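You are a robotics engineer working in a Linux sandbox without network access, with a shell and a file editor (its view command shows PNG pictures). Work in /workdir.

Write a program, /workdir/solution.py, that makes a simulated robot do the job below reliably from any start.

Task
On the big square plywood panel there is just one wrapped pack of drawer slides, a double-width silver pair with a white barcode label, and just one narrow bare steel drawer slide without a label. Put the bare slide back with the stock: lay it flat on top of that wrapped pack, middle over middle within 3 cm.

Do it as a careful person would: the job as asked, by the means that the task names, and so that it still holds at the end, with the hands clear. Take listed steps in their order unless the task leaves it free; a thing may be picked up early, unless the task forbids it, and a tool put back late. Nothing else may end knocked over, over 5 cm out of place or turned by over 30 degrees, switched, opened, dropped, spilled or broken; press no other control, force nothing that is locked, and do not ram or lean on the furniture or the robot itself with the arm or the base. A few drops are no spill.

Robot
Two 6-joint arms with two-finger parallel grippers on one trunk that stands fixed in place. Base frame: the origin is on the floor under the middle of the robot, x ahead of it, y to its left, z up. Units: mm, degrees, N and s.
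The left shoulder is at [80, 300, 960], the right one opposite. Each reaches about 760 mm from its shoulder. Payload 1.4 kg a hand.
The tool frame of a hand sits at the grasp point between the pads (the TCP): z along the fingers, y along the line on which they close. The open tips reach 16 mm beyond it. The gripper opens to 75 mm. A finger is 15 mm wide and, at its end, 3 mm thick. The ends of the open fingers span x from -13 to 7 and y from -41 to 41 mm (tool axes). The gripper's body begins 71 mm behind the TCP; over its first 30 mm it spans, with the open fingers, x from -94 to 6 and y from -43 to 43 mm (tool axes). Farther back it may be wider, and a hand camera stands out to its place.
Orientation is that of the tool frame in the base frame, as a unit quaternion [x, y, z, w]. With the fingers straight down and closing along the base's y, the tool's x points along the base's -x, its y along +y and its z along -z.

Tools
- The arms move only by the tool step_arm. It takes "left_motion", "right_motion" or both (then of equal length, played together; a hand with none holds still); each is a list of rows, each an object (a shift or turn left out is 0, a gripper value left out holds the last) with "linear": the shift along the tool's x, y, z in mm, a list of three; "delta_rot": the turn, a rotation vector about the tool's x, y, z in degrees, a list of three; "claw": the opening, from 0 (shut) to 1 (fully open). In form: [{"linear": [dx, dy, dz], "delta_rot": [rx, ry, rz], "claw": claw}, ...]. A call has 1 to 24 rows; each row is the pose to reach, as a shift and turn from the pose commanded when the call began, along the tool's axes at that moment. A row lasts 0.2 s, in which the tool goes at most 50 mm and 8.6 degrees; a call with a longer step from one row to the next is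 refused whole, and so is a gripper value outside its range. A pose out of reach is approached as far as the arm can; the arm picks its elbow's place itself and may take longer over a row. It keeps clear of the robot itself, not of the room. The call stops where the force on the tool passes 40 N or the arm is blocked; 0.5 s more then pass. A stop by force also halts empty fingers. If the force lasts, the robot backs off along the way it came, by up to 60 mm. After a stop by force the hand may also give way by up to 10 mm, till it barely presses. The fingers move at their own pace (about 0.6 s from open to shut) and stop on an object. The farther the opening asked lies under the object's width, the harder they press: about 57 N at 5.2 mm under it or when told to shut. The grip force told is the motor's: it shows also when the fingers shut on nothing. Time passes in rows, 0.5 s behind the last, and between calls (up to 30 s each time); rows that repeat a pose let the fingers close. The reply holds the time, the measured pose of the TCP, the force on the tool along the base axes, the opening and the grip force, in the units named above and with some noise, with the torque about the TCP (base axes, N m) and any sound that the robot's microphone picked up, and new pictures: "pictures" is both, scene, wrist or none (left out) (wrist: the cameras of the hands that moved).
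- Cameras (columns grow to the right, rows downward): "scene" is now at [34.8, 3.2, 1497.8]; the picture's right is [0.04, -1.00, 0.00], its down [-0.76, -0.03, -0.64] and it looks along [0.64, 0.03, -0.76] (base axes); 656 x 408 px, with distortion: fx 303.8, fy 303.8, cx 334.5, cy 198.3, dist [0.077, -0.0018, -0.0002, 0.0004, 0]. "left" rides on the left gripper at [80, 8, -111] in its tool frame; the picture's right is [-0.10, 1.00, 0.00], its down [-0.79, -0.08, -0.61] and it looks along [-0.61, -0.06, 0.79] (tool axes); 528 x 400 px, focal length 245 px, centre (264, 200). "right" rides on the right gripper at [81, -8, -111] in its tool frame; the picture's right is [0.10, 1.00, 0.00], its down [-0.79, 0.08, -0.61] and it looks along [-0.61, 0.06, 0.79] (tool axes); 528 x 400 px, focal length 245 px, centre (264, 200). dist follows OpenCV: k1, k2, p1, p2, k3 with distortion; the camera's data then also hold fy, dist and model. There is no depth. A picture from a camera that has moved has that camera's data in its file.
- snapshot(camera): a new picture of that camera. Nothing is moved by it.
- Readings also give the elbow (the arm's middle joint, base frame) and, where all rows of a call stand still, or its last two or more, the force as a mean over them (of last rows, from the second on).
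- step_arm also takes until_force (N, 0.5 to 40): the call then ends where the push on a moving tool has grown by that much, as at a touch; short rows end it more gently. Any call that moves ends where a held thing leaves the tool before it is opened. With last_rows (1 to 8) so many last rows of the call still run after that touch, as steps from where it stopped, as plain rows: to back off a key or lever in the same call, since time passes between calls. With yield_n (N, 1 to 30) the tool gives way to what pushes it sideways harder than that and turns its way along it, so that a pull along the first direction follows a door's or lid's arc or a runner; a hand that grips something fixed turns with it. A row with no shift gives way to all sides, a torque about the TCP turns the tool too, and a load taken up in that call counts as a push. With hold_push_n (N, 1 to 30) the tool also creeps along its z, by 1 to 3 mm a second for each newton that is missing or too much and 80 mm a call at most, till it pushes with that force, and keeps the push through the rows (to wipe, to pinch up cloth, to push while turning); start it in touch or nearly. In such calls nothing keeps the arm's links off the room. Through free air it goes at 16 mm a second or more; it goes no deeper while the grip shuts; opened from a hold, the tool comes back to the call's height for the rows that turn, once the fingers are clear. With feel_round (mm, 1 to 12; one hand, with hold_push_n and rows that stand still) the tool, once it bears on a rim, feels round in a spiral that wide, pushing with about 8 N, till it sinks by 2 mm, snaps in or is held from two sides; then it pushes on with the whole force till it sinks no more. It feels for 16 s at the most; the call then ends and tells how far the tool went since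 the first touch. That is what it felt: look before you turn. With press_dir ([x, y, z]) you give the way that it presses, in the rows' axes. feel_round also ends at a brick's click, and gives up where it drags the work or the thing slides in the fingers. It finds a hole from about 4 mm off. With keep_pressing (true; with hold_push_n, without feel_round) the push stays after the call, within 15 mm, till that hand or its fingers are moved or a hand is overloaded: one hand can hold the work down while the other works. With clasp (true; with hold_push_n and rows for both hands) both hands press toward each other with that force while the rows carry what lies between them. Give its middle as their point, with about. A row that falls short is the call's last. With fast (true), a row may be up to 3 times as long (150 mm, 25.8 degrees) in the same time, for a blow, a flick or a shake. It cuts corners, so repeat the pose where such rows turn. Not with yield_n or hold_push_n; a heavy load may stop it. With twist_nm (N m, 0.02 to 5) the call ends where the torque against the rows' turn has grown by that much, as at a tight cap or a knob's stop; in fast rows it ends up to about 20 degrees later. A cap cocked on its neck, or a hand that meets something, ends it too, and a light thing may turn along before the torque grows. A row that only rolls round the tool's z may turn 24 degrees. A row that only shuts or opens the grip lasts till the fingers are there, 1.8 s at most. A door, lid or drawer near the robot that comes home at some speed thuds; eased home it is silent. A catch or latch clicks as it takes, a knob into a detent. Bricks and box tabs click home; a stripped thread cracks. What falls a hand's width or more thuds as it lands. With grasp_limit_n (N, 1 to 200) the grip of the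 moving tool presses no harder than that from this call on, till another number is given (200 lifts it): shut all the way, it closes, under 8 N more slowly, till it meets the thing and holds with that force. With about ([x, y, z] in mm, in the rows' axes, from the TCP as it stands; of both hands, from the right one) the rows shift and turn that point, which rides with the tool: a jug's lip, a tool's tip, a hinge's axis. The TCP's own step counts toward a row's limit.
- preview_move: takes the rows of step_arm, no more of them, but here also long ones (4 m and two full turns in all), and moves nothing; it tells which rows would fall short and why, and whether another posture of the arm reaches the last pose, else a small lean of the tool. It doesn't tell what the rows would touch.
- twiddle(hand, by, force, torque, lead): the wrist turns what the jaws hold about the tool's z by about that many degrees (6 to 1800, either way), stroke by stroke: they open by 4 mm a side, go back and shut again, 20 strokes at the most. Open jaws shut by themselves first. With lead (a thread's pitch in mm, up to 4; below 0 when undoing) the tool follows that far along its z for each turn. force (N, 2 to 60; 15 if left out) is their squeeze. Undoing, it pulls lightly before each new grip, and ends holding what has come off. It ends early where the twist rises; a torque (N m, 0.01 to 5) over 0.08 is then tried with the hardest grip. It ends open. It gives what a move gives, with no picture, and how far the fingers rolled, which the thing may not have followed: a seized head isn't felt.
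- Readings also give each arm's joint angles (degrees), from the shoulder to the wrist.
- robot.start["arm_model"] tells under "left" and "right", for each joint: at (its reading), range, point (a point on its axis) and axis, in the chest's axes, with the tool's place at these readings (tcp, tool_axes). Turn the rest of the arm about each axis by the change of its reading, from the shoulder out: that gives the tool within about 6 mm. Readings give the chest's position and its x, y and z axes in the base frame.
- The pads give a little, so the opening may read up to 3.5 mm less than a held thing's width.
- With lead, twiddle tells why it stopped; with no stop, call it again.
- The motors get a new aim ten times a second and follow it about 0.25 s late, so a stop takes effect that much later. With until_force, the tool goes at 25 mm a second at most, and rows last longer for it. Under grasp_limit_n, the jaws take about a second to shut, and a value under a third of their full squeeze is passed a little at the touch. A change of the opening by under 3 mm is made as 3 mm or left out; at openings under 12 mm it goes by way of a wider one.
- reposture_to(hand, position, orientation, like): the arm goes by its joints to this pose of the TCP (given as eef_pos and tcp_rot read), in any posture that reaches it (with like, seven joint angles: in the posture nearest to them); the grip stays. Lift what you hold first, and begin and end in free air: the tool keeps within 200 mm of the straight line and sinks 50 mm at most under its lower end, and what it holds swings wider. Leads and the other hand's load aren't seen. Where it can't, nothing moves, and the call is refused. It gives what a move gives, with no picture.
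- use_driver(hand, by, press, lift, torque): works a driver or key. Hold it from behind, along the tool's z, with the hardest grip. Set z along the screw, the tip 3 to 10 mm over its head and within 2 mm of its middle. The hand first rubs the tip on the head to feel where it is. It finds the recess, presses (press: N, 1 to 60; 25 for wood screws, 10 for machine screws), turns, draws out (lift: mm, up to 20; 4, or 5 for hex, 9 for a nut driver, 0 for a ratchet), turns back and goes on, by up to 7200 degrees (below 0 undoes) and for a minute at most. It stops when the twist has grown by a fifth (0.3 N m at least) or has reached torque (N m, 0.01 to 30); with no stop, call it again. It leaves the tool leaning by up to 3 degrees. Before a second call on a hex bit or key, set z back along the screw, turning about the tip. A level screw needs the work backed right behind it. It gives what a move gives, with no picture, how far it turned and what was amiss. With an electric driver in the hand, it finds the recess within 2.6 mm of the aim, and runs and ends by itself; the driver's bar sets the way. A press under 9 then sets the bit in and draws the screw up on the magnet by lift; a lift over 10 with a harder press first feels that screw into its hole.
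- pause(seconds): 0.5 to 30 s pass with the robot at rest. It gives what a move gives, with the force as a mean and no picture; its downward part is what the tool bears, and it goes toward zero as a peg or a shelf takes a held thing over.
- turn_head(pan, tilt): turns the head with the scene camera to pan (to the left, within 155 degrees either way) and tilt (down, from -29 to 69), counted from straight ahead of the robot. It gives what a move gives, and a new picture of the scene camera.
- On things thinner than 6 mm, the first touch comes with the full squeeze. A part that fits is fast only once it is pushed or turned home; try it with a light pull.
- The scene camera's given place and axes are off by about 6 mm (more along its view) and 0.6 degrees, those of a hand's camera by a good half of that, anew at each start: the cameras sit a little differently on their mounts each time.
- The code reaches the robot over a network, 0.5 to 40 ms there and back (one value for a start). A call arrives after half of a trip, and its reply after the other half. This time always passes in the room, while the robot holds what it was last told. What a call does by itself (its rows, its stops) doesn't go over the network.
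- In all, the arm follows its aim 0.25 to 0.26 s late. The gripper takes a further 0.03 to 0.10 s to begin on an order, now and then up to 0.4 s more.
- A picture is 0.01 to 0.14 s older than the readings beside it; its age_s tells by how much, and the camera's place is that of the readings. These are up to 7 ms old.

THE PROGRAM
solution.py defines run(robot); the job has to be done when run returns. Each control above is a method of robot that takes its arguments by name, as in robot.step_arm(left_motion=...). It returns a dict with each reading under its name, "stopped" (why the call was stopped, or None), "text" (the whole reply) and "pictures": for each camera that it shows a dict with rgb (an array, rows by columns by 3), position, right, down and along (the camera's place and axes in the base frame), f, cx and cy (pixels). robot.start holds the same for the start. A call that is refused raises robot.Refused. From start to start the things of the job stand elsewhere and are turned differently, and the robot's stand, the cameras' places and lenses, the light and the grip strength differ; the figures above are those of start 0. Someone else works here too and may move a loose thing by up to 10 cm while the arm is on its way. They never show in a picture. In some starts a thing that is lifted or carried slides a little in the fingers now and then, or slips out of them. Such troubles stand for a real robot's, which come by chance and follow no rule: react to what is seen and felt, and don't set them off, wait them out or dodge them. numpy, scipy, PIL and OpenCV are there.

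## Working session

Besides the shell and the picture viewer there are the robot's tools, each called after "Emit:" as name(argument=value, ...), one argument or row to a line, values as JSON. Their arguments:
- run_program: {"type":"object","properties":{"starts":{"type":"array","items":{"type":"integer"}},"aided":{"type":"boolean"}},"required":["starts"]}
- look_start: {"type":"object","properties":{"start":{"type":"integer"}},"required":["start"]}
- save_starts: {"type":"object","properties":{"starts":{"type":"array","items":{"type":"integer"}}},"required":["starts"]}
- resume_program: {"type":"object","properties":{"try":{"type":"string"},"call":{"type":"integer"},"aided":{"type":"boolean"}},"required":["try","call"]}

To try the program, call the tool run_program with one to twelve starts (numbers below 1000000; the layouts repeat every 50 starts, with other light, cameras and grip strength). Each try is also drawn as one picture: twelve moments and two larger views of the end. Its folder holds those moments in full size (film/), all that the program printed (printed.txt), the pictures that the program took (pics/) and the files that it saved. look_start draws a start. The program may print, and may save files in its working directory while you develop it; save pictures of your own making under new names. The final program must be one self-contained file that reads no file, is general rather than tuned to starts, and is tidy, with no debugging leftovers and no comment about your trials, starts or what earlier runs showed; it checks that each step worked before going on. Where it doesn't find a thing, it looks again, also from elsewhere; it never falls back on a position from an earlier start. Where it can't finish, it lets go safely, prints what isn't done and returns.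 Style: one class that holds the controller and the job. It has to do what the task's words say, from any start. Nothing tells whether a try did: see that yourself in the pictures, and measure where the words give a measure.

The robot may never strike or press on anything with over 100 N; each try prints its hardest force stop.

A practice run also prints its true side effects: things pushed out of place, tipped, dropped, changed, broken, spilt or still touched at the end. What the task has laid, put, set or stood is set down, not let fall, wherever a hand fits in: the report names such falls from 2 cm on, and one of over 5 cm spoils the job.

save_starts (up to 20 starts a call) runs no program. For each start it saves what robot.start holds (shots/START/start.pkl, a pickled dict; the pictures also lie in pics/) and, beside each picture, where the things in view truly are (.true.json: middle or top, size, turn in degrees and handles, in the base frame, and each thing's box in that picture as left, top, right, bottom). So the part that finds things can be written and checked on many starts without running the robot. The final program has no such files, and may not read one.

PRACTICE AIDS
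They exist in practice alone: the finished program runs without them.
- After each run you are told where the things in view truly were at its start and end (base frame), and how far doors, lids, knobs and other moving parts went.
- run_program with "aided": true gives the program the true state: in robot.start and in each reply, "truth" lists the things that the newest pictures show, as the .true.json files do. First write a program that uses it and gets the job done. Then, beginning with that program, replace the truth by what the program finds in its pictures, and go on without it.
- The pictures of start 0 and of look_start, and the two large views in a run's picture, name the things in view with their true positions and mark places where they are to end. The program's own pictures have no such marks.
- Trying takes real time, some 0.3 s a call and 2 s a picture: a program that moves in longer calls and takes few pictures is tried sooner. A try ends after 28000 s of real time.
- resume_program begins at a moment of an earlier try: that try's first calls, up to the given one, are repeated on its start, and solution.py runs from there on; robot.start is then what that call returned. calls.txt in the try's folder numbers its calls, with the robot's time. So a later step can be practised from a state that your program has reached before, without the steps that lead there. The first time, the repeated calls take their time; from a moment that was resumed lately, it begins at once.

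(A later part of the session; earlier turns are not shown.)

```bash
cd /workdir/src; cat job.py; cat dev.py; cat build.py; cat drop.py
```

```text
    # ------------------------------------------------------------------ the job

    def reach_over(self, grip, bar, opening):
        """Bring the empty hand over a bar pose and look again; gives the trim that lands it there."""
        hand = grip[0]
        high = self.tool_pose(grip, self.hover(grip, bar, HOVER + 45))
        self.transit(hand, np.clip(self.joints(hand, *high)[0], JOINT_LOW, JOINT_HIGH), claw=opening / 75.0)
        trim = self.settle(grip, self.hover(grip, bar, HOVER), pictures="both")
        if self.disturbed():
            self.note("hover", grip, bar)
            raise RuntimeError("something on the panel has been moved")
        self.sight_slide(hand, self.slide[:2] + grip[2] * self.unit(bar[3]))
        self.note("hover", grip, bar)
        return trim * [1, 1, 0, 1, 1, 1]

    def take(self, grip, bar):
        """Grip the slide; gives how far from the bar pose the readings put it."""
        self.touch_down(grip, bar + self.reach_over(grip, bar, 75.0))
        self.set_fingers(grip[0], 0.0)
        self.held, self.laid = grip, False
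        self.note("grip", grip, bar)
        if abs(self.reply[grip[0] + "_grip_width"] - SLIDE_WIDTH) > 3.5:
            self.misses += 1
            raise RuntimeError("the fingers missed the slide")
        return (self.bar_reading(grip, bar) - bar) * [1, 1, 0, 1, 0, 0]

    def let_go(self, hand):
        """Open the fingers a little, so that the slide settles flat, and draw them out."""
        self.set_fingers(hand, max(55.0, min(self.reply[hand + "_grip_width"] + 8, 75.0)))
        self.held, self.load = None, 0.0
        self.withdraw(hand, 60.0)

    def shift(self, grip, start, goal):
        """Move the slide to a better place on the panel."""
        error = self.take(grip, start)
        way = np.linspace(start, goal, int(np.linalg.norm((goal - start)[:2]) / 15) + 2) + error
        way[:, 2] = start[2]
        way[:-1] = [self.off_edge(bar) for bar in way[:-1]]
        way = np.array([self.hover(grip, bar, 16) for bar in way])
        load = SLIDE_WEIGHT * 250 / (250 + abs(grip[2]))
        self.move(grip, way[:1], load, step=8.0)
        self.move(grip, way[1:], load, step=16.0)
        trim = self.settle(grip, way[-1], load) * [1, 1, 0, 1, 1, 1]
        self.note("shifted", grip, goal)
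        self.touch_down(grip, goal + error + trim)
        self.let_go(grip[0])

    def lay(self, grip, start, goal):
        """Carry the slide over the pack and set it down there; back to its place if the pack has gone."""
        error = self.take(grip, start)
        way = self.route(grip, start + error, goal + error)
        lift = min(np.argmax(way[:, 2] > way[-1, 2] - 1) + 1, len(way) - 1)
        self.move(grip, way[1:lift], SLIDE_WEIGHT, step=10.0)
        self.move(grip, way[lift:], SLIDE_WEIGHT, step=30.0, pictures="scene")
        if not self.holding(grip[0]):
            raise RuntimeError("the slide has left the fingers")
        self.note("over", grip, way[-1])
        if self.disturbed(way[-1] - error):
            print("Putting the slide back: something on the panel has been moved")
            self.move(grip, way[lift - 1:-1][::-1], SLIDE_WEIGHT, step=30.0)
            self.touch_down(grip, start + error)
        else:
            self.touch_down(grip, goal + error)
            self.laid = self.holding(grip[0])
        self.note("set", grip, goal + error)
        self.let_go(grip[0])

    def drag(self, way):
        """Draw the slide across itself by way with the shut fingertips; False if they cannot get at it."""
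        forward = way / np.linalg.norm(way)
        for tips, lead in self.drag_holds(forward):
            travel = self.slide[:2] + way + lead * forward - tips[:2]
            found = self.pointer(np.array([tips, tips + [*travel, 0]]))
            if found:
                break
        else:
            return False
        grip, bar = found
        command = self.touch_down(grip, bar + self.reach_over(grip, bar, 0.0))
        self.laid = False
        end = self.bar_reading(grip, bar)[:2] + travel
        if lead < 0:
            command[:2] += min(HOOK_BACK - 5, travel @ forward) * forward
            self.move(grip, command, self.load, step=8.0)
        pose = self.tool_pose(grip, command)
        press = min(DRAG_PRESS, DRAG_SPRING / np.linalg.norm(self.motor_aim(grip[0], *pose, -1.0)[0] - pose[0]))
        self.move(grip, command, -press, step=20.0)
        for _ in range(3):
            rest = end - self.bar_reading(grip, bar)[:2]
            if rest @ forward < 4:
                break
            command[:2] += rest
            self.move(grip, command, -press, step=8.0)
        self.note("dragged", grip, bar)
        bar[:3] = self.bar_reading(grip, bar)[:3]
        self.move(grip, [bar, bar + [0, 0, 25, 0, 0, 0], self.hover(grip, bar, 60)], 0.0, step=20.0)
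        return True

    def recover(self):
        """After a step has failed: set down what the fingers still hold, and open them."""
        grip, self.load = self.held, 0.0
        if grip is None:
            return
        if self.holding(grip[0]):
            bar = self.bar_reading(grip, self.slide)
            bar[2], bar[5] = min(bar[2], PANEL_Z), 0
            with contextlib.suppress(RuntimeError):
                self.touch_down(grip, bar)
        self.let_go(grip[0])

    def advance(self, step):
        """Carry out a planned step, or first draw the slide nearer; False if there is nothing to do."""
        way = self.drag_way()
        self.tell(step, way)
        if step is None:
            return way is not None and self.drag(way)
        action, grip, start, goal = step
        awkward = abs(start[4]) >= 8 and self.slide[2] < PACK_TOP and not self.stalls
        if not (awkward and way is not None and np.linalg.norm(way) >= 20 and self.drag(way)):
            action(grip, start, goal)
        return True

    def work(self):
        """Go on till the slide is seen to lie on the middle of the pack, with the hands clear."""
        for rounds_left in range(ROUNDS, -1, -1):
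            try:
                self.recover()
                if not self.survey():
                    print("Not done: the slide and the pack are not both to be found.")
                    return
                miss = self.slide[:2] - self.pack[:2]
                distance, on_pack = np.linalg.norm(miss), self.slide[2] == PACK_TOP
                if self.laid and on_pack and distance >= GOOD_MISS:
                    self.lay_error = np.clip(self.lay_error + 0.6 * miss, -15, 15)
                good = self.laid and on_pack and distance < GOOD_MISS
                step = self.plan() if rounds_left and not good else None
                if on_pack and distance < WORST_MISS and (step is None or step[0] != self.lay):
                    print(f"Done: the slide lies on the pack, {distance:.0f} mm from its middle"
                          + ("." if self.laid else ", where it came to rest after a slip or a stop."))
                    return
                if not rounds_left or not self.advance(step):
                    print(f"Not done: the slide is {distance:.0f} mm from the middle of the pack, "
                          "and it could not be taken and set down there.")
                    return
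            except (RuntimeError, self.robot.Refused) as problem:
                print("Trying again:", problem)
        print("Not done: the arms could not be cleared for a last look at the slide.")


import pickle
np.set_printoptions(precision=1, suppress=True, linewidth=200)


class Spy:
    def __init__(self, robot):
        self.robot, self.start, self.log, self.Refused = robot, robot.start, [["start", robot.start, None]], robot.Refused

    def __getattr__(self, name):
        def call(**kw):
            reply = getattr(self.robot, name)(**kw)
            self.log.append([name, reply, None])
            return reply
        return call


class Dev(SlideStacker):
    def truth(self, name):
        for t in self.reply.get("truth", []):
            if t["name"] == name:
                return t

    def note(self, tag, grip, bar):
        self.robot.log[-1][0] = tag
        self.robot.log[-1][2] = dict(grip=grip, bar=bar.copy(), read=self.bar_reading(grip, bar), aim=self.aim[grip[0]], slide=self.slide, pack=self.pack)
        t = self.truth("drawer slide") if self.reply.get("pictures") else None
        if tag == "hover":
            print(f" hover n{self.count} w{self.sight_error.round().astype(int)}/{self.match:.2f}")
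        if tag == "over":
            print(" over", *([f"foot {t['foot_top_z'][0]:.0f} z {t['centre'][2]:.0f}"] if t else []), "lag", round(np.linalg.norm(self.aim[grip[0]][0] - self.tool_reading(grip[0])[0])))

    def tell(self, step, way):
        print(" plan", *([step[0].__name__, step[1][:3], int(step[2][4]), step[3][[0, 1, 3, 4]].astype(int)] if step else []), "" if way is None else f"DRAG {way}")

    def locate(self, view):
        self.robot.log[-1][0] = "survey"
        super().locate(view)
        s, p = (self.truth(n) for n in ("drawer slide", "wrapped drawer slide pack"))
        out = f"S {self.slide[:4].astype(int)} m{self.match:.2f} e{self.inside_edge(self.slide):.0f} gap {self.clearance(self.slide):.0f} miss {(self.slide - self.pack)[:2].astype(int)}"
        if s and p:
            true = np.array(s["centre"][:2]) - p["centre"][:2]
            out += f" TRUE {true.astype(int)} z{s['centre'][2]:.0f} t{s['tilt']} yaw{self.wrap(s['yaw'] - p['yaw'], 180):.0f} abs{(self.slide[:2] - s['centre'][:2]).astype(int)}"
        print(out.replace("[ ", "[").replace("  ", " "))


def run(robot):
    spy = Spy(robot)
    try:
        Dev(spy).work()
    finally:
        pickle.dump(spy.log, open("log.pkl", "wb"))
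import re
t=''.join(open(f'/workdir/src/{n}.py').read() for n in('core','see','job'))
t=''.join(l for l in t.splitlines(True) if not re.match(r'\s*self\.(note\(|tell\(|match = |like = |count = )',l))
t+='\n\ndef run(robot):\n    SlideStacker(robot).work()\n'
open('/workdir/solution.py','w').write(t)
print(len(t.splitlines()),[(i+1,len(l)) for i,l in enumerate(t.splitlines()) if len(l)>120])


class Drop(Dev):
    dropped = False

    def lay(self, grip, start, goal):
        if self.dropped:
            return super().lay(grip, start, goal)
        self.dropped = True
        key = int(self.truth("wrapped drawer slide pack")["centre"][0])
        distance = DROPS.get(key, [0, 25, 40, 55, 70, 80, 95][key % 7])
        error = self.take(grip, start)
        way = self.route(grip, start + error, goal + error)
        lift = np.argmax(way[:, 2] > way[-1, 2] - 1) + 1
        across = np.abs((way - way[-1])[:, :2] @ self.unit(goal[3] + 90))
        last = max(np.argmax(across <= distance + 0.1), lift)
        self.move(grip, way[1:lift], SLIDE_WEIGHT, step=10.0)
        self.move(grip, way[lift:last + 1], SLIDE_WEIGHT, step=30.0, pictures="scene")
        print("FORCED DROP at", distance, round(across[last]), "z", self.truth("drawer slide")["centre"][2])
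        self.set_fingers(grip[0], 60.0)
        self.aim[grip[0]] = self.tool_reading(grip[0])
        self.held = None
        raise RuntimeError("forced")


DROPS = {812: 90, 805: 130, 756: 0, 763: 60, 736: 30, 719: 100, 770: 160}


def run(robot):
    spy = Spy(robot)
    try:
        Drop(spy).work()
    finally:
        pickle.dump(spy.log, open("log.pkl", "wb"))
```

Emit:
run_program(
  starts=[125,166,152,153,167,79,162,137,138,129],
  aided=true,
)

```text
start 125: the program ran to its end; ended at 207 s after 98 calls; force stops 0; side effects: none; picture: runs/027_start125/film.png
truly, at the start (base frame, mm): drawer slide middle [544.0, -39.0, 938.0], turned 90.0 degrees; wrapped drawer slide pack middle [812.0, 102.0, 939.0], turned -92.0 degrees; slide inner rail middle [544.0, -44.0, 942.0], slid to -0.0 (shut 0.0, open 240.0); slide middle rail middle [544.0, -39.0, 936.0], slid to 0.0 (shut 0.0, open 240.0); tape measure middle [800.0, -400.0, 965.0], turned 90.0 degrees
truly, at the end (base frame, mm): drawer slide middle [809.0, 88.0, 953.0], turned 86.0 degrees; wrapped drawer slide pack middle [812.0, 102.0, 939.0], turned -92.0 degrees
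truly, parts that move: slide inner rail slides from 0 (shut) to 240 (open) mm: -0 at the start, -0 to -0 on the way, 0 at the end; slide middle rail slides from 0 (shut) to 240 (open) mm: 0 at the start, 0 to 0.1 on the way, 0 at the end
S [553 -28 932 90] m0.74 e24 gap 188 miss [-263 -136] TRUE [-268 -141] z938 t0 yaw2 abs[9 10]
 plan shift ('left', -30, 110) -4 [553 131  90  -8] 
 hover n0 w[-3  0]/0.91
S [562 124 932 93] m0.60 e36 gap 165 miss [-255  15] TRUE [-260  17] z938 t0 yaw5 abs[10 5]
 plan lay ('left', 30, 0) 8 [816 109 -91  68] 
 hover n0 w[-15  -1]/0.68
Trying again: stopped in row 14 (left hand): the arm was blocked; the commanded pose is now the measured one
S [779 117 932 88] m0.67 e253 gap 0 miss [-37  8] TRUE [-47  4] z953 t0 yaw-1 abs[14 11]
 plan DRAG [-130.     3.3]
 hover n0 w[-17  -1]/0.77
S [663 116 932 103] m0.47 e137 gap 24 miss [-154  8] TRUE [-156  10] z938 t0 yaw15 abs[7 4]
 plan shift ('left', -30, 110) -11 [572 198 103  -4] DRAG [-102.3  -23.8]
 hover n0 w[-12   0]/0.94
S [571 99 932 121] m0.53 e44 gap 44 miss [-246  -8] TRUE [-245 -14] z938 t0 yaw33 abs[4 11]
 plan lay ('left', 30, 0) 4 [822 108 -91  68] DRAG [-8.5 -5.3]
 hover n0 w[-16  -2]/1.13
 over foot 956 z 987 lag 94
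S [814 93 947 86] m0.73 e287 gap 0 miss [-3 -14] TRUE [-3 -14] z953 t0 yaw-2 abs[5 5]
Done: the slide lies on the pack, 15 mm from its middle.

start 166: the program ran to its end; ended at 305 s after 162 calls; force stops 0; side effects: none; picture: runs/027_start166/film.png
truly, at the start (base frame, mm): drawer slide middle [587.0, -55.0, 938.0], turned 90.0 degrees; wrapped drawer slide pack middle [805.0, 80.0, 939.0], turned 75.0 degrees; slide inner rail middle [587.0, -60.0, 942.0], slid to -0.0 (shut 0.0, open 240.0); slide middle rail middle [587.0, -55.0, 936.0], slid to -0.0 (shut 0.0, open 240.0)
truly, at the end (base frame, mm): drawer slide middle [801.0, 84.0, 953.0], turned 91.0 degrees; wrapped drawer slide pack middle [805.0, 80.0, 939.0], turned 75.0 degrees
truly, parts that move: slide inner rail slides from 0 (shut) to 240 (open) mm: -0 at the start, -0 to 0.1 on the way, 0 at the end; slide middle rail slides from 0 (shut) to 240 (open) mm: -0 at the start, -0 to 0.1 on the way, 0 at the end
S [606 -60 932 90] m0.55 e122 gap 91 miss [-223 -132] TRUE [-218 -135] z938 t0 yaw15 abs[19 -5]
 plan DRAG [-85.  -0.]
 hover n0 w[-18   0]/0.87
S [526 -62 932 88] m0.71 e41 gap 175 miss [-303 -133] TRUE [-297 -136] z938 t0 yaw13 abs[18 -6]
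 plan shift ('right', -20, 195) 4 [530  77 -91   0] 
 hover n0 w[-21   0]/0.96
S [533 76 932 85] m0.61 e51 gap 181 miss [-296  5] TRUE [-289  2] z938 t0 yaw11 abs[17 -5]
 plan lay ('left', 25, 0) 4 [ 824   74 -100   68] DRAG [-15.    1.1]
 hover n0 w[-22   0]/0.92
Trying again: stopped in row 6 (left hand): the held thing left the tool; the commanded pose is now the measured one
S [613 69 932 84] m0.52 e130 gap 105 miss [-216  -2] TRUE [-212  -4] z938 t0 yaw9 abs[20 -6]
 plan shift ('right', -30, 225) 4 [545  95 -95   0] DRAG [-94.6   8.5]
 hover n0 w[-24   0]/1.04
S [552 93 932 82] m0.53 e70 gap 178 miss [-277  22] TRUE [-270  21] z938 t0 yaw7 abs[17 -7]
 plan lay ('left', 25, 0) 8 [ 824   74 -104   68] DRAG [-34.7   4.7]
 hover n0 w[-20   0]/0.86
S [519 98 932 81] m0.59 e37 gap 216 miss [-310  27] TRUE [-302  26] z938 t0 yaw6 abs[16 -7]
 plan lay ('left', 30, 0) 4 [824  74 -89  68] 
 hover n0 w[-21   0]/1.02
Trying again: stopped in row 5 (left hand): the held thing left the tool; the commanded pose is now the measured one
S [583 89 932 79] m0.49 e101 gap 159 miss [-246  17] TRUE [-240  17] z938 t0 yaw4 abs[18 -7]
 plan shift ('right', 30, -225) 0 [529 181  79   0] DRAG [-68.7  13.2]
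 hover n0 w[-20   0]/1.03
S [529 181 932 76] m0.52 e48 gap 243 miss [-300 110] TRUE [-290 107] z938 t0 yaw2 abs[14 -5]
 plan lay ('left', 30, 0) 8 [824  72 -89  68] DRAG [-14.6   3.4]
 hover n0 w[-20   0]/0.93
Trying again: stopped in row 18 (left hand): the arm was blocked; the commanded pose is now the measured one
S [822 76 947 89] m0.86 e340 gap 0 miss [-7 5] TRUE [-4 4] z953 t0 yaw16 abs[21 -7]
Done: the slide lies on the pack, 9 mm from its middle, where it came to rest after a slip or a stop.

start 152: the program ran to its end; ended at 100 s after 49 calls; force stops 0; side effects: none; picture: runs/027_start152/film.png
truly, at the start (base frame, mm): drawer slide middle [540.0, -64.0, 938.0], turned 90.0 degrees; wrapped drawer slide pack middle [756.0, 86.0, 939.0], turned -99.0 degrees; slide inner rail middle [540.0, -69.0, 942.0], slid to 0.0 (shut 0.0, open 240.0); slide middle rail middle [540.0, -64.0, 936.0], slid to -0.0 (shut 0.0, open 240.0); tape measure middle [800.0, -400.0, 965.0], turned 90.0 degrees
truly, at the end (base frame, mm): drawer slide middle [748.0, 88.0, 953.0], turned 82.0 degrees; wrapped drawer slide pack middle [757.0, 86.0, 939.0], turned -99.0 degrees
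truly, parts that move: slide inner rail slides from 0 (shut) to 240 (open) mm: 0 at the start, 0 to 0 on the way, 0 at the end; slide middle rail slides from 0 (shut) to 240 (open) mm: -0 at the start, -0 to -0 on the way, 0 at the end
S [538 -58 932 90] m0.79 e16 gap 111 miss [-217 -148] TRUE [-216 -150] z938 t0 yaw9 abs[-1 5]
 plan shift ('left', -20, 160) -4 [538 121  90  -8] 
 hover n0 w[2 0]/0.87
S [534 127 932 91] m0.82 e14 gap 115 miss [-222  36] TRUE [-219  37] z938 t0 yaw9 abs[-2 4]
 plan lay ('left', 35, 0) 4 [760  89 -98  62] 
 hover n0 w[-2  0]/0.91
Trying again: stopped in row 11 (left hand): the held thing left the tool; the commanded pose is now the measured one
S [749 93 947 82] m0.85 e229 gap 0 miss [-8 3] TRUE [-9 2] z953 t0 yaw1 abs[1 5]
Done: the slide lies on the pack, 9 mm from its middle, where it came to rest after a slip or a stop.

start 153: the program ran to its end; ended at 59 s after 27 calls; force stops 0; side effects: none; picture: runs/027_start153/film.png
truly, at the start (base frame, mm): drawer slide middle [526.0, -129.0, 938.0], turned 90.0 degrees; wrapped drawer slide pack middle [763.0, -21.0, 939.0], turned -80.0 degrees; slide inner rail middle [526.0, -134.0, 942.0], slid to -0.0 (shut 0.0, open 240.0); slide middle rail middle [526.0, -129.0, 936.0], slid to 0.0 (shut 0.0, open 240.0)
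truly, at the end (base frame, mm): drawer slide middle [752.0, -30.0, 953.0], turned 97.0 degrees; wrapped drawer slide pack middle [763.0, -21.0, 939.0], turned -80.0 degrees
truly, parts that move: slide inner rail slides from 0 (shut) to 240 (open) mm: -0 at the start, -0 to -0 on the way, 0 at the end; slide middle rail slides from 0 (shut) to 240 (open) mm: 0 at the start, 0 to 0 on the way, 0 at the end
S [529 -133 932  90] m0.57 e59 gap 143 miss [-238 -107] TRUE [-237 -108] z938 t0 yaw-10 abs[3 -4]
 plan lay ('right', 30, 0) -4 [772 -23  99 -68] DRAG [-15.  -0.]
 hover n0 w[-2  0]/0.82
Trying again: stopped in row 16 (right hand): the arm was blocked; the commanded pose is now the measured one
S [752 -34 947 97] m0.87 e283 gap 0 miss [-15 -9] TRUE [-11 -9] z953 t0 yaw-3 abs[0 -4]
Done: the slide lies on the pack, 18 mm from its middle, where it came to rest after a slip or a stop.

start 167: the program ran to its end; ended at 125 s after 65 calls; force stops 0; side effects: none; picture: runs/027_start167/film.png
truly, at the start (base frame, mm): drawer slide middle [599.0, -84.0, 938.0], turned 90.0 degrees; wrapped drawer slide pack middle [736.0, 82.0, 939.0], turned -101.0 degrees; slide inner rail middle [599.0, -89.0, 942.0], slid to -0.0 (shut 0.0, open 240.0); slide middle rail middle [599.0, -84.0, 936.0], slid to 0.0 (shut 0.0, open 240.0)
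truly, at the end (base frame, mm): drawer slide middle [730.0, 77.0, 953.0], turned 78.0 degrees; wrapped drawer slide pack middle [736.0, 82.0, 939.0], turned -101.0 degrees
truly, parts that move: slide inner rail slides from 0 (shut) to 240 (open) mm: -0 at the start, -0 to -0 on the way, 0 at the end; slide middle rail slides from 0 (shut) to 240 (open) mm: 0 at the start, 0 to 0 on the way, 0 at the end
S [596 -89 932 89] m0.55 e128 gap 19 miss [-134 -163] TRUE [-137 -166] z938 t0 yaw11 abs[-2 -5]
 plan DRAG [-80.    0.3]
 hover n0 w[5 0]/0.45
S [523 -87 932 94] m0.58 e56 gap 85 miss [-206 -161] TRUE [-212 -165] z938 t0 yaw15 abs[0 -4]
 plan shift ('left', -20, 225) 0 [512  72  94  -4] DRAG [-10.   -0.7]
 hover n0 w[6 0]/0.98
S [509 67 932 92] m0.56 e44 gap 94 miss [-220  -6] TRUE [-225  -9] z938 t0 yaw14 abs[-1 -5]
 plan lay ('left', 30, 0) 4 [ 734   74 -100   56] 
 hover n0 w[2 0]/0.79
Trying again: stopped in row 13 (left hand): the arm was blocked; the commanded pose is now the measured one
S [723 68 947 78] m0.88 e257 gap 0 miss [-7 -5] TRUE [-6 -5] z953 t0 yaw-1 abs[-6 -8]
Done: the slide lies on the pack, 9 mm from its middle, where it came to rest after a slip or a stop.

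start 79: the program ran to its end; ended at 170 s after 82 calls; force stops 0; side effects: none; picture: runs/027_start79/film.png
truly, at the start (base frame, mm): drawer slide middle [500.0, -105.0, 938.0], turned 90.0 degrees; wrapped drawer slide pack middle [719.0, -13.0, 939.0], turned 84.0 degrees; slide inner rail middle [500.0, -110.0, 942.0], slid to -0.0 (shut 0.0, open 240.0); slide middle rail middle [500.0, -105.0, 936.0], slid to 0.0 (shut 0.0, open 240.0)
truly, at the end (base frame, mm): drawer slide middle [729.0, -9.0, 953.0], turned 85.0 degrees; wrapped drawer slide pack middle [716.0, -13.0, 939.0], turned 83.0 degrees
truly, parts that move: slide inner rail slides from 0 (shut) to 240 (open) mm: -0 at the start, -0 to -0 on the way, 0 at the end; slide middle rail slides from 0 (shut) to 240 (open) mm: 0 at the start, 0 to 0 on the way, 0 at the end
S [510 -115 932  90] m0.55 e32 gap 125 miss [-221 -91] TRUE [-219 -92] z938 t0 yaw6 abs[10 -10]
 plan lay ('right', -25, 0) 0 [736 -21 -95  54] 
 hover n0 w[-13   0]/1.00
Trying again: stopped in row 12 (right hand): the held thing left the tool; the commanded pose is now the measured one
S [700 -51 947 83] m0.93 e222 gap 0 miss [-32 -28] TRUE [-28 -30] z953 t0 yaw1 abs[9 -8]
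 plan DRAG [-129.3   13.8]
 hover n0 w[-4 -1]/0.93
S [594 -43 932 78] m0.55 e117 gap 39 miss [-133 -20] TRUE [-132 -20] z938 t0 yaw-5 abs[10 -10]
 plan shift ('right', -30, 160) 0 [ 539 -113 -101    0] DRAG [-78.3  16.6]
 hover n0 w[-13   1]/1.00
S [541 -112 932  77] m0.58 e63 gap 82 miss [-187 -89] TRUE [-185 -90] z938 t0 yaw-5 abs[10 -9]
 plan lay ('right', 35, 0) 0 [732 -21  83 -52] DRAG [-24.4   5.4]
 hover n0 w[-7  0]/0.75
 over foot 961 z 994 lag 82
S [739 -20 947 84] m0.78 e262 gap 0 miss [10 3] TRUE [13 4] z953 t0 yaw2 abs[10 -11]
Done: the slide lies on the pack, 11 mm from its middle.

start 162: the program ran to its end; ended at 160 s after 80 calls; force stops 0; side effects: none; picture: runs/027_start162/film.png
truly, at the start (base frame, mm): drawer slide middle [528.0, -111.0, 938.0], turned 90.0 degrees; wrapped drawer slide pack middle [770.0, 136.0, 939.0], turned -124.0 degrees; slide inner rail middle [528.0, -116.0, 942.0], slid to -0.0 (shut 0.0, open 240.0); slide middle rail middle [528.0, -111.0, 936.0], slid to -0.0 (shut 0.0, open 240.0)
truly, at the end (base frame, mm): drawer slide middle [565.0, 146.0, 938.0], turned 55.0 degrees; wrapped drawer slide pack middle [766.0, 137.0, 939.0], turned -123.0 degrees
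truly, parts that move: slide inner rail slides from 0 (shut) to 240 (open) mm: -0 at the start, -0 to -0 on the way, 0 at the end; slide middle rail slides from 0 (shut) to 240 (open) mm: -0 at the start, -0 to -0 on the way, 0 at the end
S [536 -105 932  89] m0.61 e59 gap 40 miss [-243 -244] TRUE [-242 -247] z938 t0 yaw34 abs[8 5]
 plan shift ('right', -20, 225) 8 [538 154 -90   4] DRAG [-20.    0.2]
 hover n0 w[-5  0]/0.87
S [520 -105 932  90] m0.69 e43 gap 58 miss [-260 -244] TRUE [-258 -247] z938 t0 yaw35 abs[8 6]
 plan shift ('left', -20, 195) 0 [517  74  90  -4] 
 hover n0 w[-10   0]/0.99
S [509 80 932 89] m0.72 e32 gap 69 miss [-271 -58] TRUE [-270 -66] z938 t0 yaw35 abs[9 10]
 plan lay ('left', 10, 0) 8 [ 785  140 -124   66] 
 hover n0 w[-13   0]/0.81
Trying again: stopped in row 12 (left hand): the held thing left the tool; the commanded pose is now the measured one
S [696 97 947 69] m0.79 e219 gap 0 miss [-83 -41] TRUE [-86 -43] z953 t0 yaw14 abs[12 4]
 plan DRAG [-121.7   45.7]
 hover n0 w[-10  -1]/0.78
S [781 130 947 56] m0.70 e305 gap 0 miss [ 5 -10] TRUE [-201  9] z938 t0 yaw-2 abs[216 -15]
Done: the slide lies on the pack, 12 mm from its middle, where it came to rest after a slip or a stop.

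start 137: the program ran to its end; ended at 336 s after 168 calls; force stops 1, the hardest at 40 N; side effects: none; picture: runs/027_start137/film.png
truly, at the start (base frame, mm): drawer slide middle [586.0, -141.0, 938.0], turned 90.0 degrees; wrapped drawer slide pack middle [809.0, 101.0, 939.0], turned 77.0 degrees; slide inner rail middle [586.0, -146.0, 942.0], slid to -0.0 (shut 0.0, open 240.0); slide middle rail middle [586.0, -141.0, 936.0], slid to -0.0 (shut 0.0, open 240.0); tape measure middle [800.0, -300.0, 965.0], turned 90.0 degrees
truly, at the end (base frame, mm): drawer slide middle [801.0, 96.0, 954.0], turned 63.0 degrees; wrapped drawer slide pack middle [810.0, 101.0, 939.0], turned 78.0 degrees
truly, parts that move: slide inner rail slides from 0 (shut) to 240 (open) mm: -0 at the start, -0 to -0 on the way, 0 at the end; slide middle rail slides from 0 (shut) to 240 (open) mm: -0 at the start, -0 to -0 on the way, 0 at the end
S [594 -149 932  90] m0.54 e67 gap 105 miss [-226 -238] TRUE [-223 -242] z938 t0 yaw13 abs[8 -8]
 plan DRAG [-30.  -0.]
 hover n0 w[-9  0]/0.99
S [565 -147 932  93] m0.60 e39 gap 132 miss [-254 -237] TRUE [-251 -242] z938 t0 yaw17 abs[7 -6]
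 plan shift ('left', -15, 225) -4 [562 132  93  -8] 
 hover n0 w[-9  0]/0.86
S [566 142 932 96] m0.63 e42 gap 112 miss [-253  52] TRUE [-251  45] z938 t0 yaw19 abs[8 -3]
 plan lay ('left', 25, 0) 8 [ 813   91 -102   68] DRAG [-9.9 -1.1]
 hover n0 w[-9  0]/0.67
 over foot 983 z 1012 lag 92
S [775 93 947 77] m0.70 e251 gap 0 miss [-45  5] TRUE [-46 -3] z953 t0 yaw1 abs[11 -4]
 plan DRAG [-127.    27.7]
 hover n0 w[-15   1]/0.77
S [781 90 932 78] m0.55 e257 gap 0 miss [-39  2] TRUE [-73  3] z954 t90 yaw0 abs[44 -13]
 plan DRAG [-127.3   26.2]
 hover n0 w[-2 -1]/0.63
Trying again: stopped in row 7 (left hand): the force on the tool passed its limit at 40 N (the readings are from after the stop); the commanded pose is now the measured one
S [717 102 932 77] m0.56 e193 gap 35 miss [-103  14] TRUE [-105  10] z939 t180 yaw0 abs[12 -8]
 plan DRAG [-127.1   27.3]
 hover n0 w[-2 -1]/0.40
S [697 106 932 75] m0.58 e173 gap 46 miss [-124  17] TRUE [-125  14] z939 t180 yaw-3 abs[12 -8]
 plan DRAG [-125.8   32.8]
 hover n0 w[-20   3]/0.42
S [695 103 932 75] m0.57 e171 gap 46 miss [-126  15] TRUE [-127  14] z939 t180 yaw-3 abs[12 -11]
 plan DRAG [-125.6   33.5]
 hover n0 w[-20   3]/0.40
S [553 153 932 64] m0.67 e29 gap 151 miss [-268  64] TRUE [-267  55] z939 t180 yaw-13 abs[10 -2]
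 plan lay ('left', 30, 0) -8 [830  86  62 -68] 
 hover n0 w[-20   3]/0.40
 over foot 987 z 1016 lag 96
S [809 87 947 64] m0.71 e285 gap 0 miss [-11  0] TRUE [-9 -5] z954 t180 yaw-15 abs[8 -8]
Done: the slide lies on the pack, 12 mm from its middle.

start 138: the program ran to its end; ended at 124 s after 62 calls; force stops 0; side effects: none; picture: runs/027_start138/film.png
truly, at the start (base frame, mm): drawer slide middle [414.0, -236.0, 938.0], turned 90.0 degrees; wrapped drawer slide pack middle [636.0, 125.0, 939.0], turned -82.0 degrees; slide inner rail middle [414.0, -241.0, 942.0], slid to -0.0 (shut 0.0, open 240.0); slide middle rail middle [414.0, -236.0, 936.0], slid to 0.0 (shut 0.0, open 240.0); tape measure middle [600.0, -400.0, 965.0], turned 90.0 degrees
truly, at the end (base frame, mm): drawer slide middle [633.0, 127.0, 953.0], turned 100.0 degrees; wrapped drawer slide pack middle [636.0, 125.0, 939.0], turned -82.0 degrees; tape measure middle [600.0, -400.0, 965.0], turned 90.0 degrees
truly, parts that move: slide inner rail slides from 0 (shut) to 240 (open) mm: -0 at the start, -0 to -0 on the way, 0 at the end; slide middle rail slides from 0 (shut) to 240 (open) mm: 0 at the start, 0 to 0 on the way, 0 at the end
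S [419 -238 932  90] m0.86 e95 gap 169 miss [-223 -364] TRUE [-222 -361] z938 t0 yaw-8 abs[5 -2]
 plan lay ('right', -20, 0) 0 [647 133 -82  56] 
 hover n0 w[-2  0]/1.05
Trying again: stopped in row 24 (right hand): the arm was blocked; the commanded pose is now the measured one
S [431 54 932 99] m0.82 e111 gap 142 miss [-211 -71] TRUE [-210 -70] z938 t0 yaw2 abs[5 0]
 plan lay ('left', 30, 0) 0 [647 127 -82  30] 
 hover n0 w[-6 -1]/0.89
Trying again: stopped in row 8 (left hand): the held thing left the tool; the commanded pose is now the measured one
S [417 59 932 100] m0.83 e97 gap 154 miss [-225 -67] TRUE [-224 -66] z938 t0 yaw2 abs[5 0]
 plan lay ('left', 35, 0) 0 [647 127 -82  28] 
 hover n0 w[-7 -1]/0.98
 over foot 999 z 1017 lag 58
S [639 127 947 99] m0.78 e320 gap 0 miss [-4 0] TRUE [-3 2] z953 t0 yaw2 abs[6 0]
Done: the slide lies on the pack, 4 mm from its middle.

start 129: the program ran to its end; ended at 58 s after 27 calls; force stops 0; side effects: none; picture: runs/027_start129/film.png
truly, at the start (base frame, mm): drawer slide middle [500.0, -105.0, 938.0], turned 90.0 degrees; wrapped drawer slide pack middle [719.0, -13.0, 939.0], turned 84.0 degrees; slide inner rail middle [500.0, -110.0, 942.0], slid to -0.0 (shut 0.0, open 240.0); slide middle rail middle [500.0, -105.0, 936.0], slid to 0.0 (shut 0.0, open 240.0)
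truly, at the end (base frame, mm): drawer slide middle [730.0, -9.0, 953.0], turned 84.0 degrees; wrapped drawer slide pack middle [719.0, -13.0, 939.0], turned 84.0 degrees
truly, parts that move: slide inner rail slides from 0 (shut) to 240 (open) mm: -0 at the start, -0 to -0 on the way, 0 at the end; slide middle rail slides from 0 (shut) to 240 (open) mm: 0 at the start, 0 to 0 on the way, 0 at the end
S [509 -105 932  90] m0.61 e33 gap 123 miss [-219 -91] TRUE [-219 -92] z938 t0 yaw6 abs[9 0]
 plan lay ('right', -25, 0) 0 [733 -12 -96  54] 
 hover n0 w[-6  0]/0.99
 over foot 957 z 991 lag 84
S [738 -9 947 84] m0.76 e263 gap 0 miss [8 4] TRUE [11 4] z953 t0 yaw0 abs[8 0]
Done: the slide lies on the pack, 10 mm from its middle.
```

```bash
cd /workdir/src; cat e3.py; echo ------; cat e2.py; echo -----; cat lg.py; echo ----; cat v3.py; grep -c "blocked" ../runs/02[1-7]*/printed.txt | awk -F: '$2>0'
```

```text
from vt import *
for run in runs(sys.argv[1:]):
    try: L=load(run)
    except Exception: continue
    j=new(L)
    for i,(t,r,x) in enumerate(L):
        if t=='over' and x and abs(x['bar'][4])>45:
            h=x['grip'][0];j.reply=r;p,a=j.tool_reading(h);P,A=x['aim']
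            J=j.joints(h,p,a)[0];Jc=j.joints(h,P,A)[0];Jp=j.joints(h,*j.tool_pose(x['grip'],x['bar']))[0]
            print(run[4:].ljust(9),'roll',round(x['bar'][4]),'lag',round(np.linalg.norm(P-p)),'J',J[1:4],'lagJ',(J-Jc)[1:5],'static',(Jp-Jc)[1:4],'real',np.array(r[h+'_joint angles'])[[1,3,4]])
------
from vt import *
run=sys.argv[1];L=load(run);j=new(L);last=-9
for i,(t,r,x) in enumerate(L):
    if r.get('stopped') and 'force' in r['stopped']:
        h='left' if 'left hand' in r['stopped'] else 'right'
        for k in range(max(i-4,last+1),i+1):
            t2,r2,x2=L[k];j.reply=r2;p,a=j.tool_reading(h)
            print(k,t2,r2['clock'],p,'z-axis',a[:,2].round(2)*10,'x-axis',a[:,0].round(2)*10,'hull',(p[2]+(a[2]@HAND_HULL.T).min()).round(),r2[h+'_joint angles'],r2[h+'_force'],(r2['stopped'] or '')[:75], x2 and (x2['grip'],x2['bar']))
        last=i;print()
-----
import pickle,sys,numpy as np
sys.path.insert(0,'/workdir/src')
np.set_printoptions(precision=1,suppress=True,linewidth=200)
def load(run):
    L=pickle.load(open(f'/workdir/runs/{run}/log.pkl','rb'))
    for a,b in zip(L,L[1:]):
        if 'clock' not in b[1]: b[1]={**a[1],**b[1]}
    return L
if __name__=='__main__':
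    L=load(sys.argv[1]);h=sys.argv[2]
    for i in range(int(sys.argv[3]),int(sys.argv[4])+1):
        tag,r,x=L[i]
        t=[(q['centre'],q['yaw'],q['tilt']) for q in r.get('truth',[]) if q['name']=='drawer slide'] if r.get('pictures') else ''
        print(i,tag,r['clock'],r[h+'_eef_pos'],r[h+'_joint angles'],'F',r[h+'_force'],r[h+'_grip_width'],r['stopped'],t,[l for l in r['text'].split('\n') if 'sound' in l or 'reach' in l or 'heard' in l])
----
from vt import *
ims=[]
for a in sys.argv[1:]:
    run,tag,k=(a.split(':')+['survey','0'][len(a.split(':'))-1:])[:3]
    L=load(run);j=new(L);n=-1
    for t,r,x in L:
        j.reply=r
        if t==tag: n+=1
        if t=='survey' or (t==tag and n==int(k)):
            v=j.read_scene()
            if t=='survey':
                try: j.locate(v)
                except RuntimeError as e: print(e)
        if t==tag and n==int(k): break
    E=j.slide_evidence(v) if tag=='survey' else v['steel']
    print(a,j.pack,j.slide,getattr(j,'match',None),tr(r,'drawer slide'),tr(r,'wrapped drawer slide pack'))
    rgb=v['rgb'][...,::-1].copy();rgb[~v['open'],0]//=2
    for b,sz in((j.slide,SLIDE_SIZE),(j.pack,PACK_SIZE)):
        if b is not None:
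            m=j.covered(v,b,sz,0).astype(np.uint8);rgb[(cv2.dilate(m,np.ones((3,3)))-m)>0]=(0,0,255)
    Ec=cv2.applyColorMap(((E+1)*127).astype(np.uint8),cv2.COLORMAP_TURBO)
    if tag!='survey': Ec[v['steel']*j.surveyed['steel']<-0.5]=(255,0,255)
    ims+=[label(rgb[40:300,30:630],a),Ec[40:300,30:630]]
montage(ims,2 if len(ims)<13 else 4,'/workdir/pics/m.png',1.1 if len(ims)<13 else 0.8)
../runs/023_start125/printed.txt:1
../runs/024_start125/printed.txt:1
../runs/025_start125/printed.txt:4
../runs/025_start152/printed.txt:3
../runs/025_start153/printed.txt:2
../runs/025_start162/printed.txt:7
../runs/025_start166/printed.txt:10
../runs/025_start167/printed.txt:1
../runs/025_start79/printed.txt:1
../runs/026_start125/printed.txt:3
../runs/027_start125/printed.txt:1
../runs/027_start138/printed.txt:1
../runs/027_start153/printed.txt:1
../runs/027_start166/printed.txt:1
../runs/027_start167/printed.txt:1
```

View /workdir/runs/027_start162/film.png

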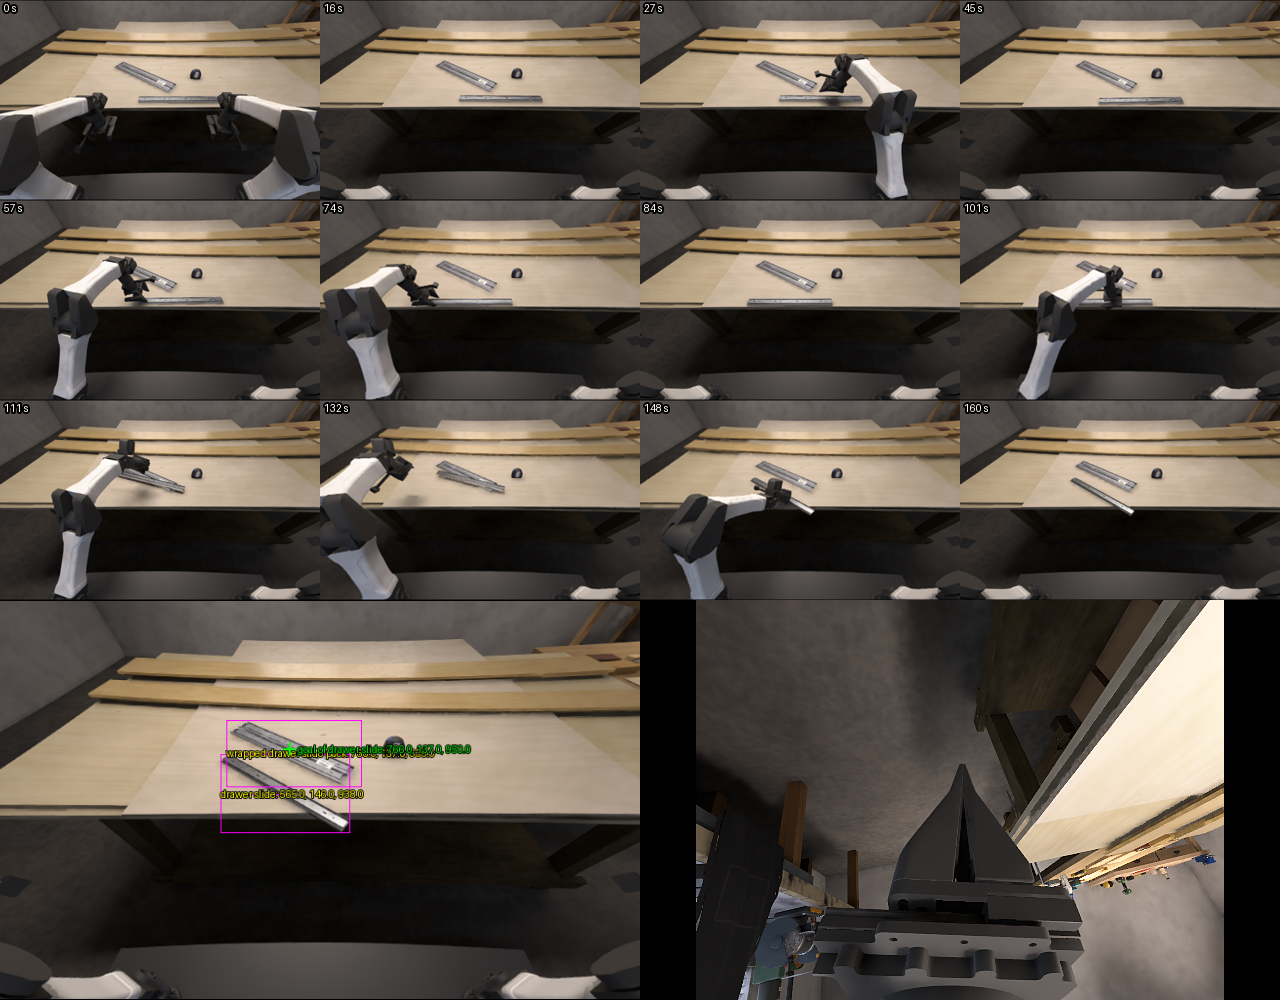

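```bash
cd /workdir/src; cat vt.py; python v3.py 027_start162:survey:2 027_start162:survey:3 027_start162:survey:4; python e3.py 027 026 025 024 022 021
```

```text
import sys,glob,time,types;sys.path.insert(0,'/workdir/src');sys.path.insert(0,'/workdir')
from show import *
M=types.ModuleType('M');exec(open('/workdir/src/core.py').read()+open('/workdir/src/see.py').read()+open('/workdir/src/job.py').read(),M.__dict__)
globals().update({k:v for k,v in M.__dict__.items() if not k.startswith('__')})
def tr(r,name):
    t=[q for q in r.get('truth',[]) if q['name']==name]
    return np.array([*t[0]['centre'][:2],t[0]['yaw']]) if t else None
def err(b,t):
    return np.array([b[0]-t[0],b[1]-t[1],(b[3]-t[2]+90)%180-90])
def runs(pats): return [d.split('/')[-1] for p in pats for d in sorted(glob.glob(f'/workdir/runs/{p}*'))]
def new(L):
    class R:start=L[0][1]
    return SlideStacker(R)
if __name__=='__main__':
  for run in runs(sys.argv[1:]):
    L=load(run);j=new(L);out=run[4:]
    for i,(tag,r,x) in enumerate(L):
        j.reply=r
        if tag=='survey':
            t0=time.time();v=j.read_scene();ok=j.locate(v)
            es,ep=err(j.slide,tr(r,'drawer slide')),err(j.pack,tr(r,'wrapped drawer slide pack'))
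            out+=f" | {'' if ok else 'FAIL '}{'ON' if j.slide[2]>940 else 'S'}{(es-ep).round().astype(int)} m{j.match:.2f}"+(f" P{ep.round().astype(int)} e{j.edge[0]:.0f} o{len(j.obstacles)}" if out.count('|')==0 else '')
        elif tag=='hover' and x['grip'][3]:
            out+=f" h:{j.disturbed(j.read_scene())} w{j.beside_slide(x['grip'],x['bar'])}/{j.match:.2f}"
    print(out.replace('[ ','[').replace('  ',' '))
027_start162:survey:2 [780.3 139.4 932.   55.8   0.    0. ] [509.   80.4 932.   89.7   0.    0. ] 0.7164473431164707 [500.  70.  91.] [ 770.  136. -124.]
027_start162:survey:3 [780.3 139.4 932.   55.8   0.    0. ] [696.5  97.5 947.   69.4   0.    0. ] 0.7909637916062726 [684.  93.  70.] [ 770.  136. -124.]
027_start162:survey:4 [776.4 140.8 932.   56.5   0.    0. ] [781.8 130.1 947.   56.3   0.    0. ] 0.7021968809751548 [565. 146.  55.] [ 766.  137. -123.]
start125  roll 76 lag 94 J [57.4 38.6  9. ] lagJ [2.1 3.1 9.3 0.1] static [  9.1 -10.2  13.2] real [57.8 51.7 -4.4]
start129  roll 60 lag 84 J [52.6 37.2 29. ] lagJ [ 1.9  3.6  7.6 -1. ] static [ 5.1 -2.7  8.8] real [52.9 50.5 15.4]
start137  roll 74 lag 92 J [56.3 38.  14.4] lagJ [2.2 2.7 9.7 0.8] static [ 6.2 -4.6 10.4] real [56.6 51.4  0.6]
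start137  roll -80 lag 96 J [61.2 35.4  5.1] lagJ [2.4 2.9 9.4 0.2] static [ 13.4 -18.9  17.7] real [61.5 48.6 -8.3]
start79   roll -60 lag 82 J [50.  39.3 26.9] lagJ [ 2.1  2.6  8.2 -0. ] static [ 5.1 -2.7  8.8] real [50.3 52.7 13.2]
start125  roll 72 lag 89 J [54.7 39.9 13.6] lagJ [1.6 3.7 8.3 0.2] static [ 8.2 -8.5 12.3] real [55.  53.2  0. ]
start152  roll -70 lag 78 J [53.9 37.5 25.6] lagJ [ 2.1  2.6  8.1 -1.9] static [ 3.8 -0.5  7.3] real [54.1 51.1 11.9]
start153  roll 76 lag 92 J [57.6 37.2 12.2] lagJ [2.4 2.2 9.9 0.3] static [2.2 2.9 6.9] real [58.  50.3 -1.2]
start166  roll -78 lag 99 J [60.4 34.4 10.4] lagJ [ 3.1  1.6 10.6 -1. ] static [ 8.6 -9.4 12.9] real [60.8 47.6 -3.2]
start167  roll -62 lag 83 J [51.1 37.8 31.5] lagJ [2.3 2.7 8.5 0.5] static [-0.1  6.7  4.4] real [51.4 51.2 17.8]
start79   roll -62 lag 88 J [50.7 40.  24.5] lagJ [1.9 3.5 8.3 0.5] static [ 4.  -0.7  8. ] real [51.  53.3 11. ]
start79   roll 62 lag 83 J [51.2 38.4 25.9] lagJ [1.8 3.4 7.5 0.1] static [ 6.6 -5.5 10.2] real [51.5 51.7 12.3]
start125  roll 72 lag 71 J [57.2 38.3 10.8] lagJ [1.2 2.3 8.5 1. ] static [ 8.4 -9.  12.5] real [57.6 51.6 -3. ]
start29   roll -56 lag 78 J [52.2 36.  31. ] lagJ [1.8 2.9 8.  0.6] static [-0.7  7.9  3.8] real [52.5 49.5 17.2]
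start38   roll 60 lag 73 J [54.  38.3 24.8] lagJ [ 2.   2.5  6.8 -0.9] static [ 4.8 -2.3  8.6] real [54.3 51.6 11.3]
start66   roll 74 lag 97 J [60.6 35.5 12.7] lagJ [2.5 2.5 9.8 0.2] static [ 7.7 -7.7 12. ] real [60.9 48.7 -0.8]
```

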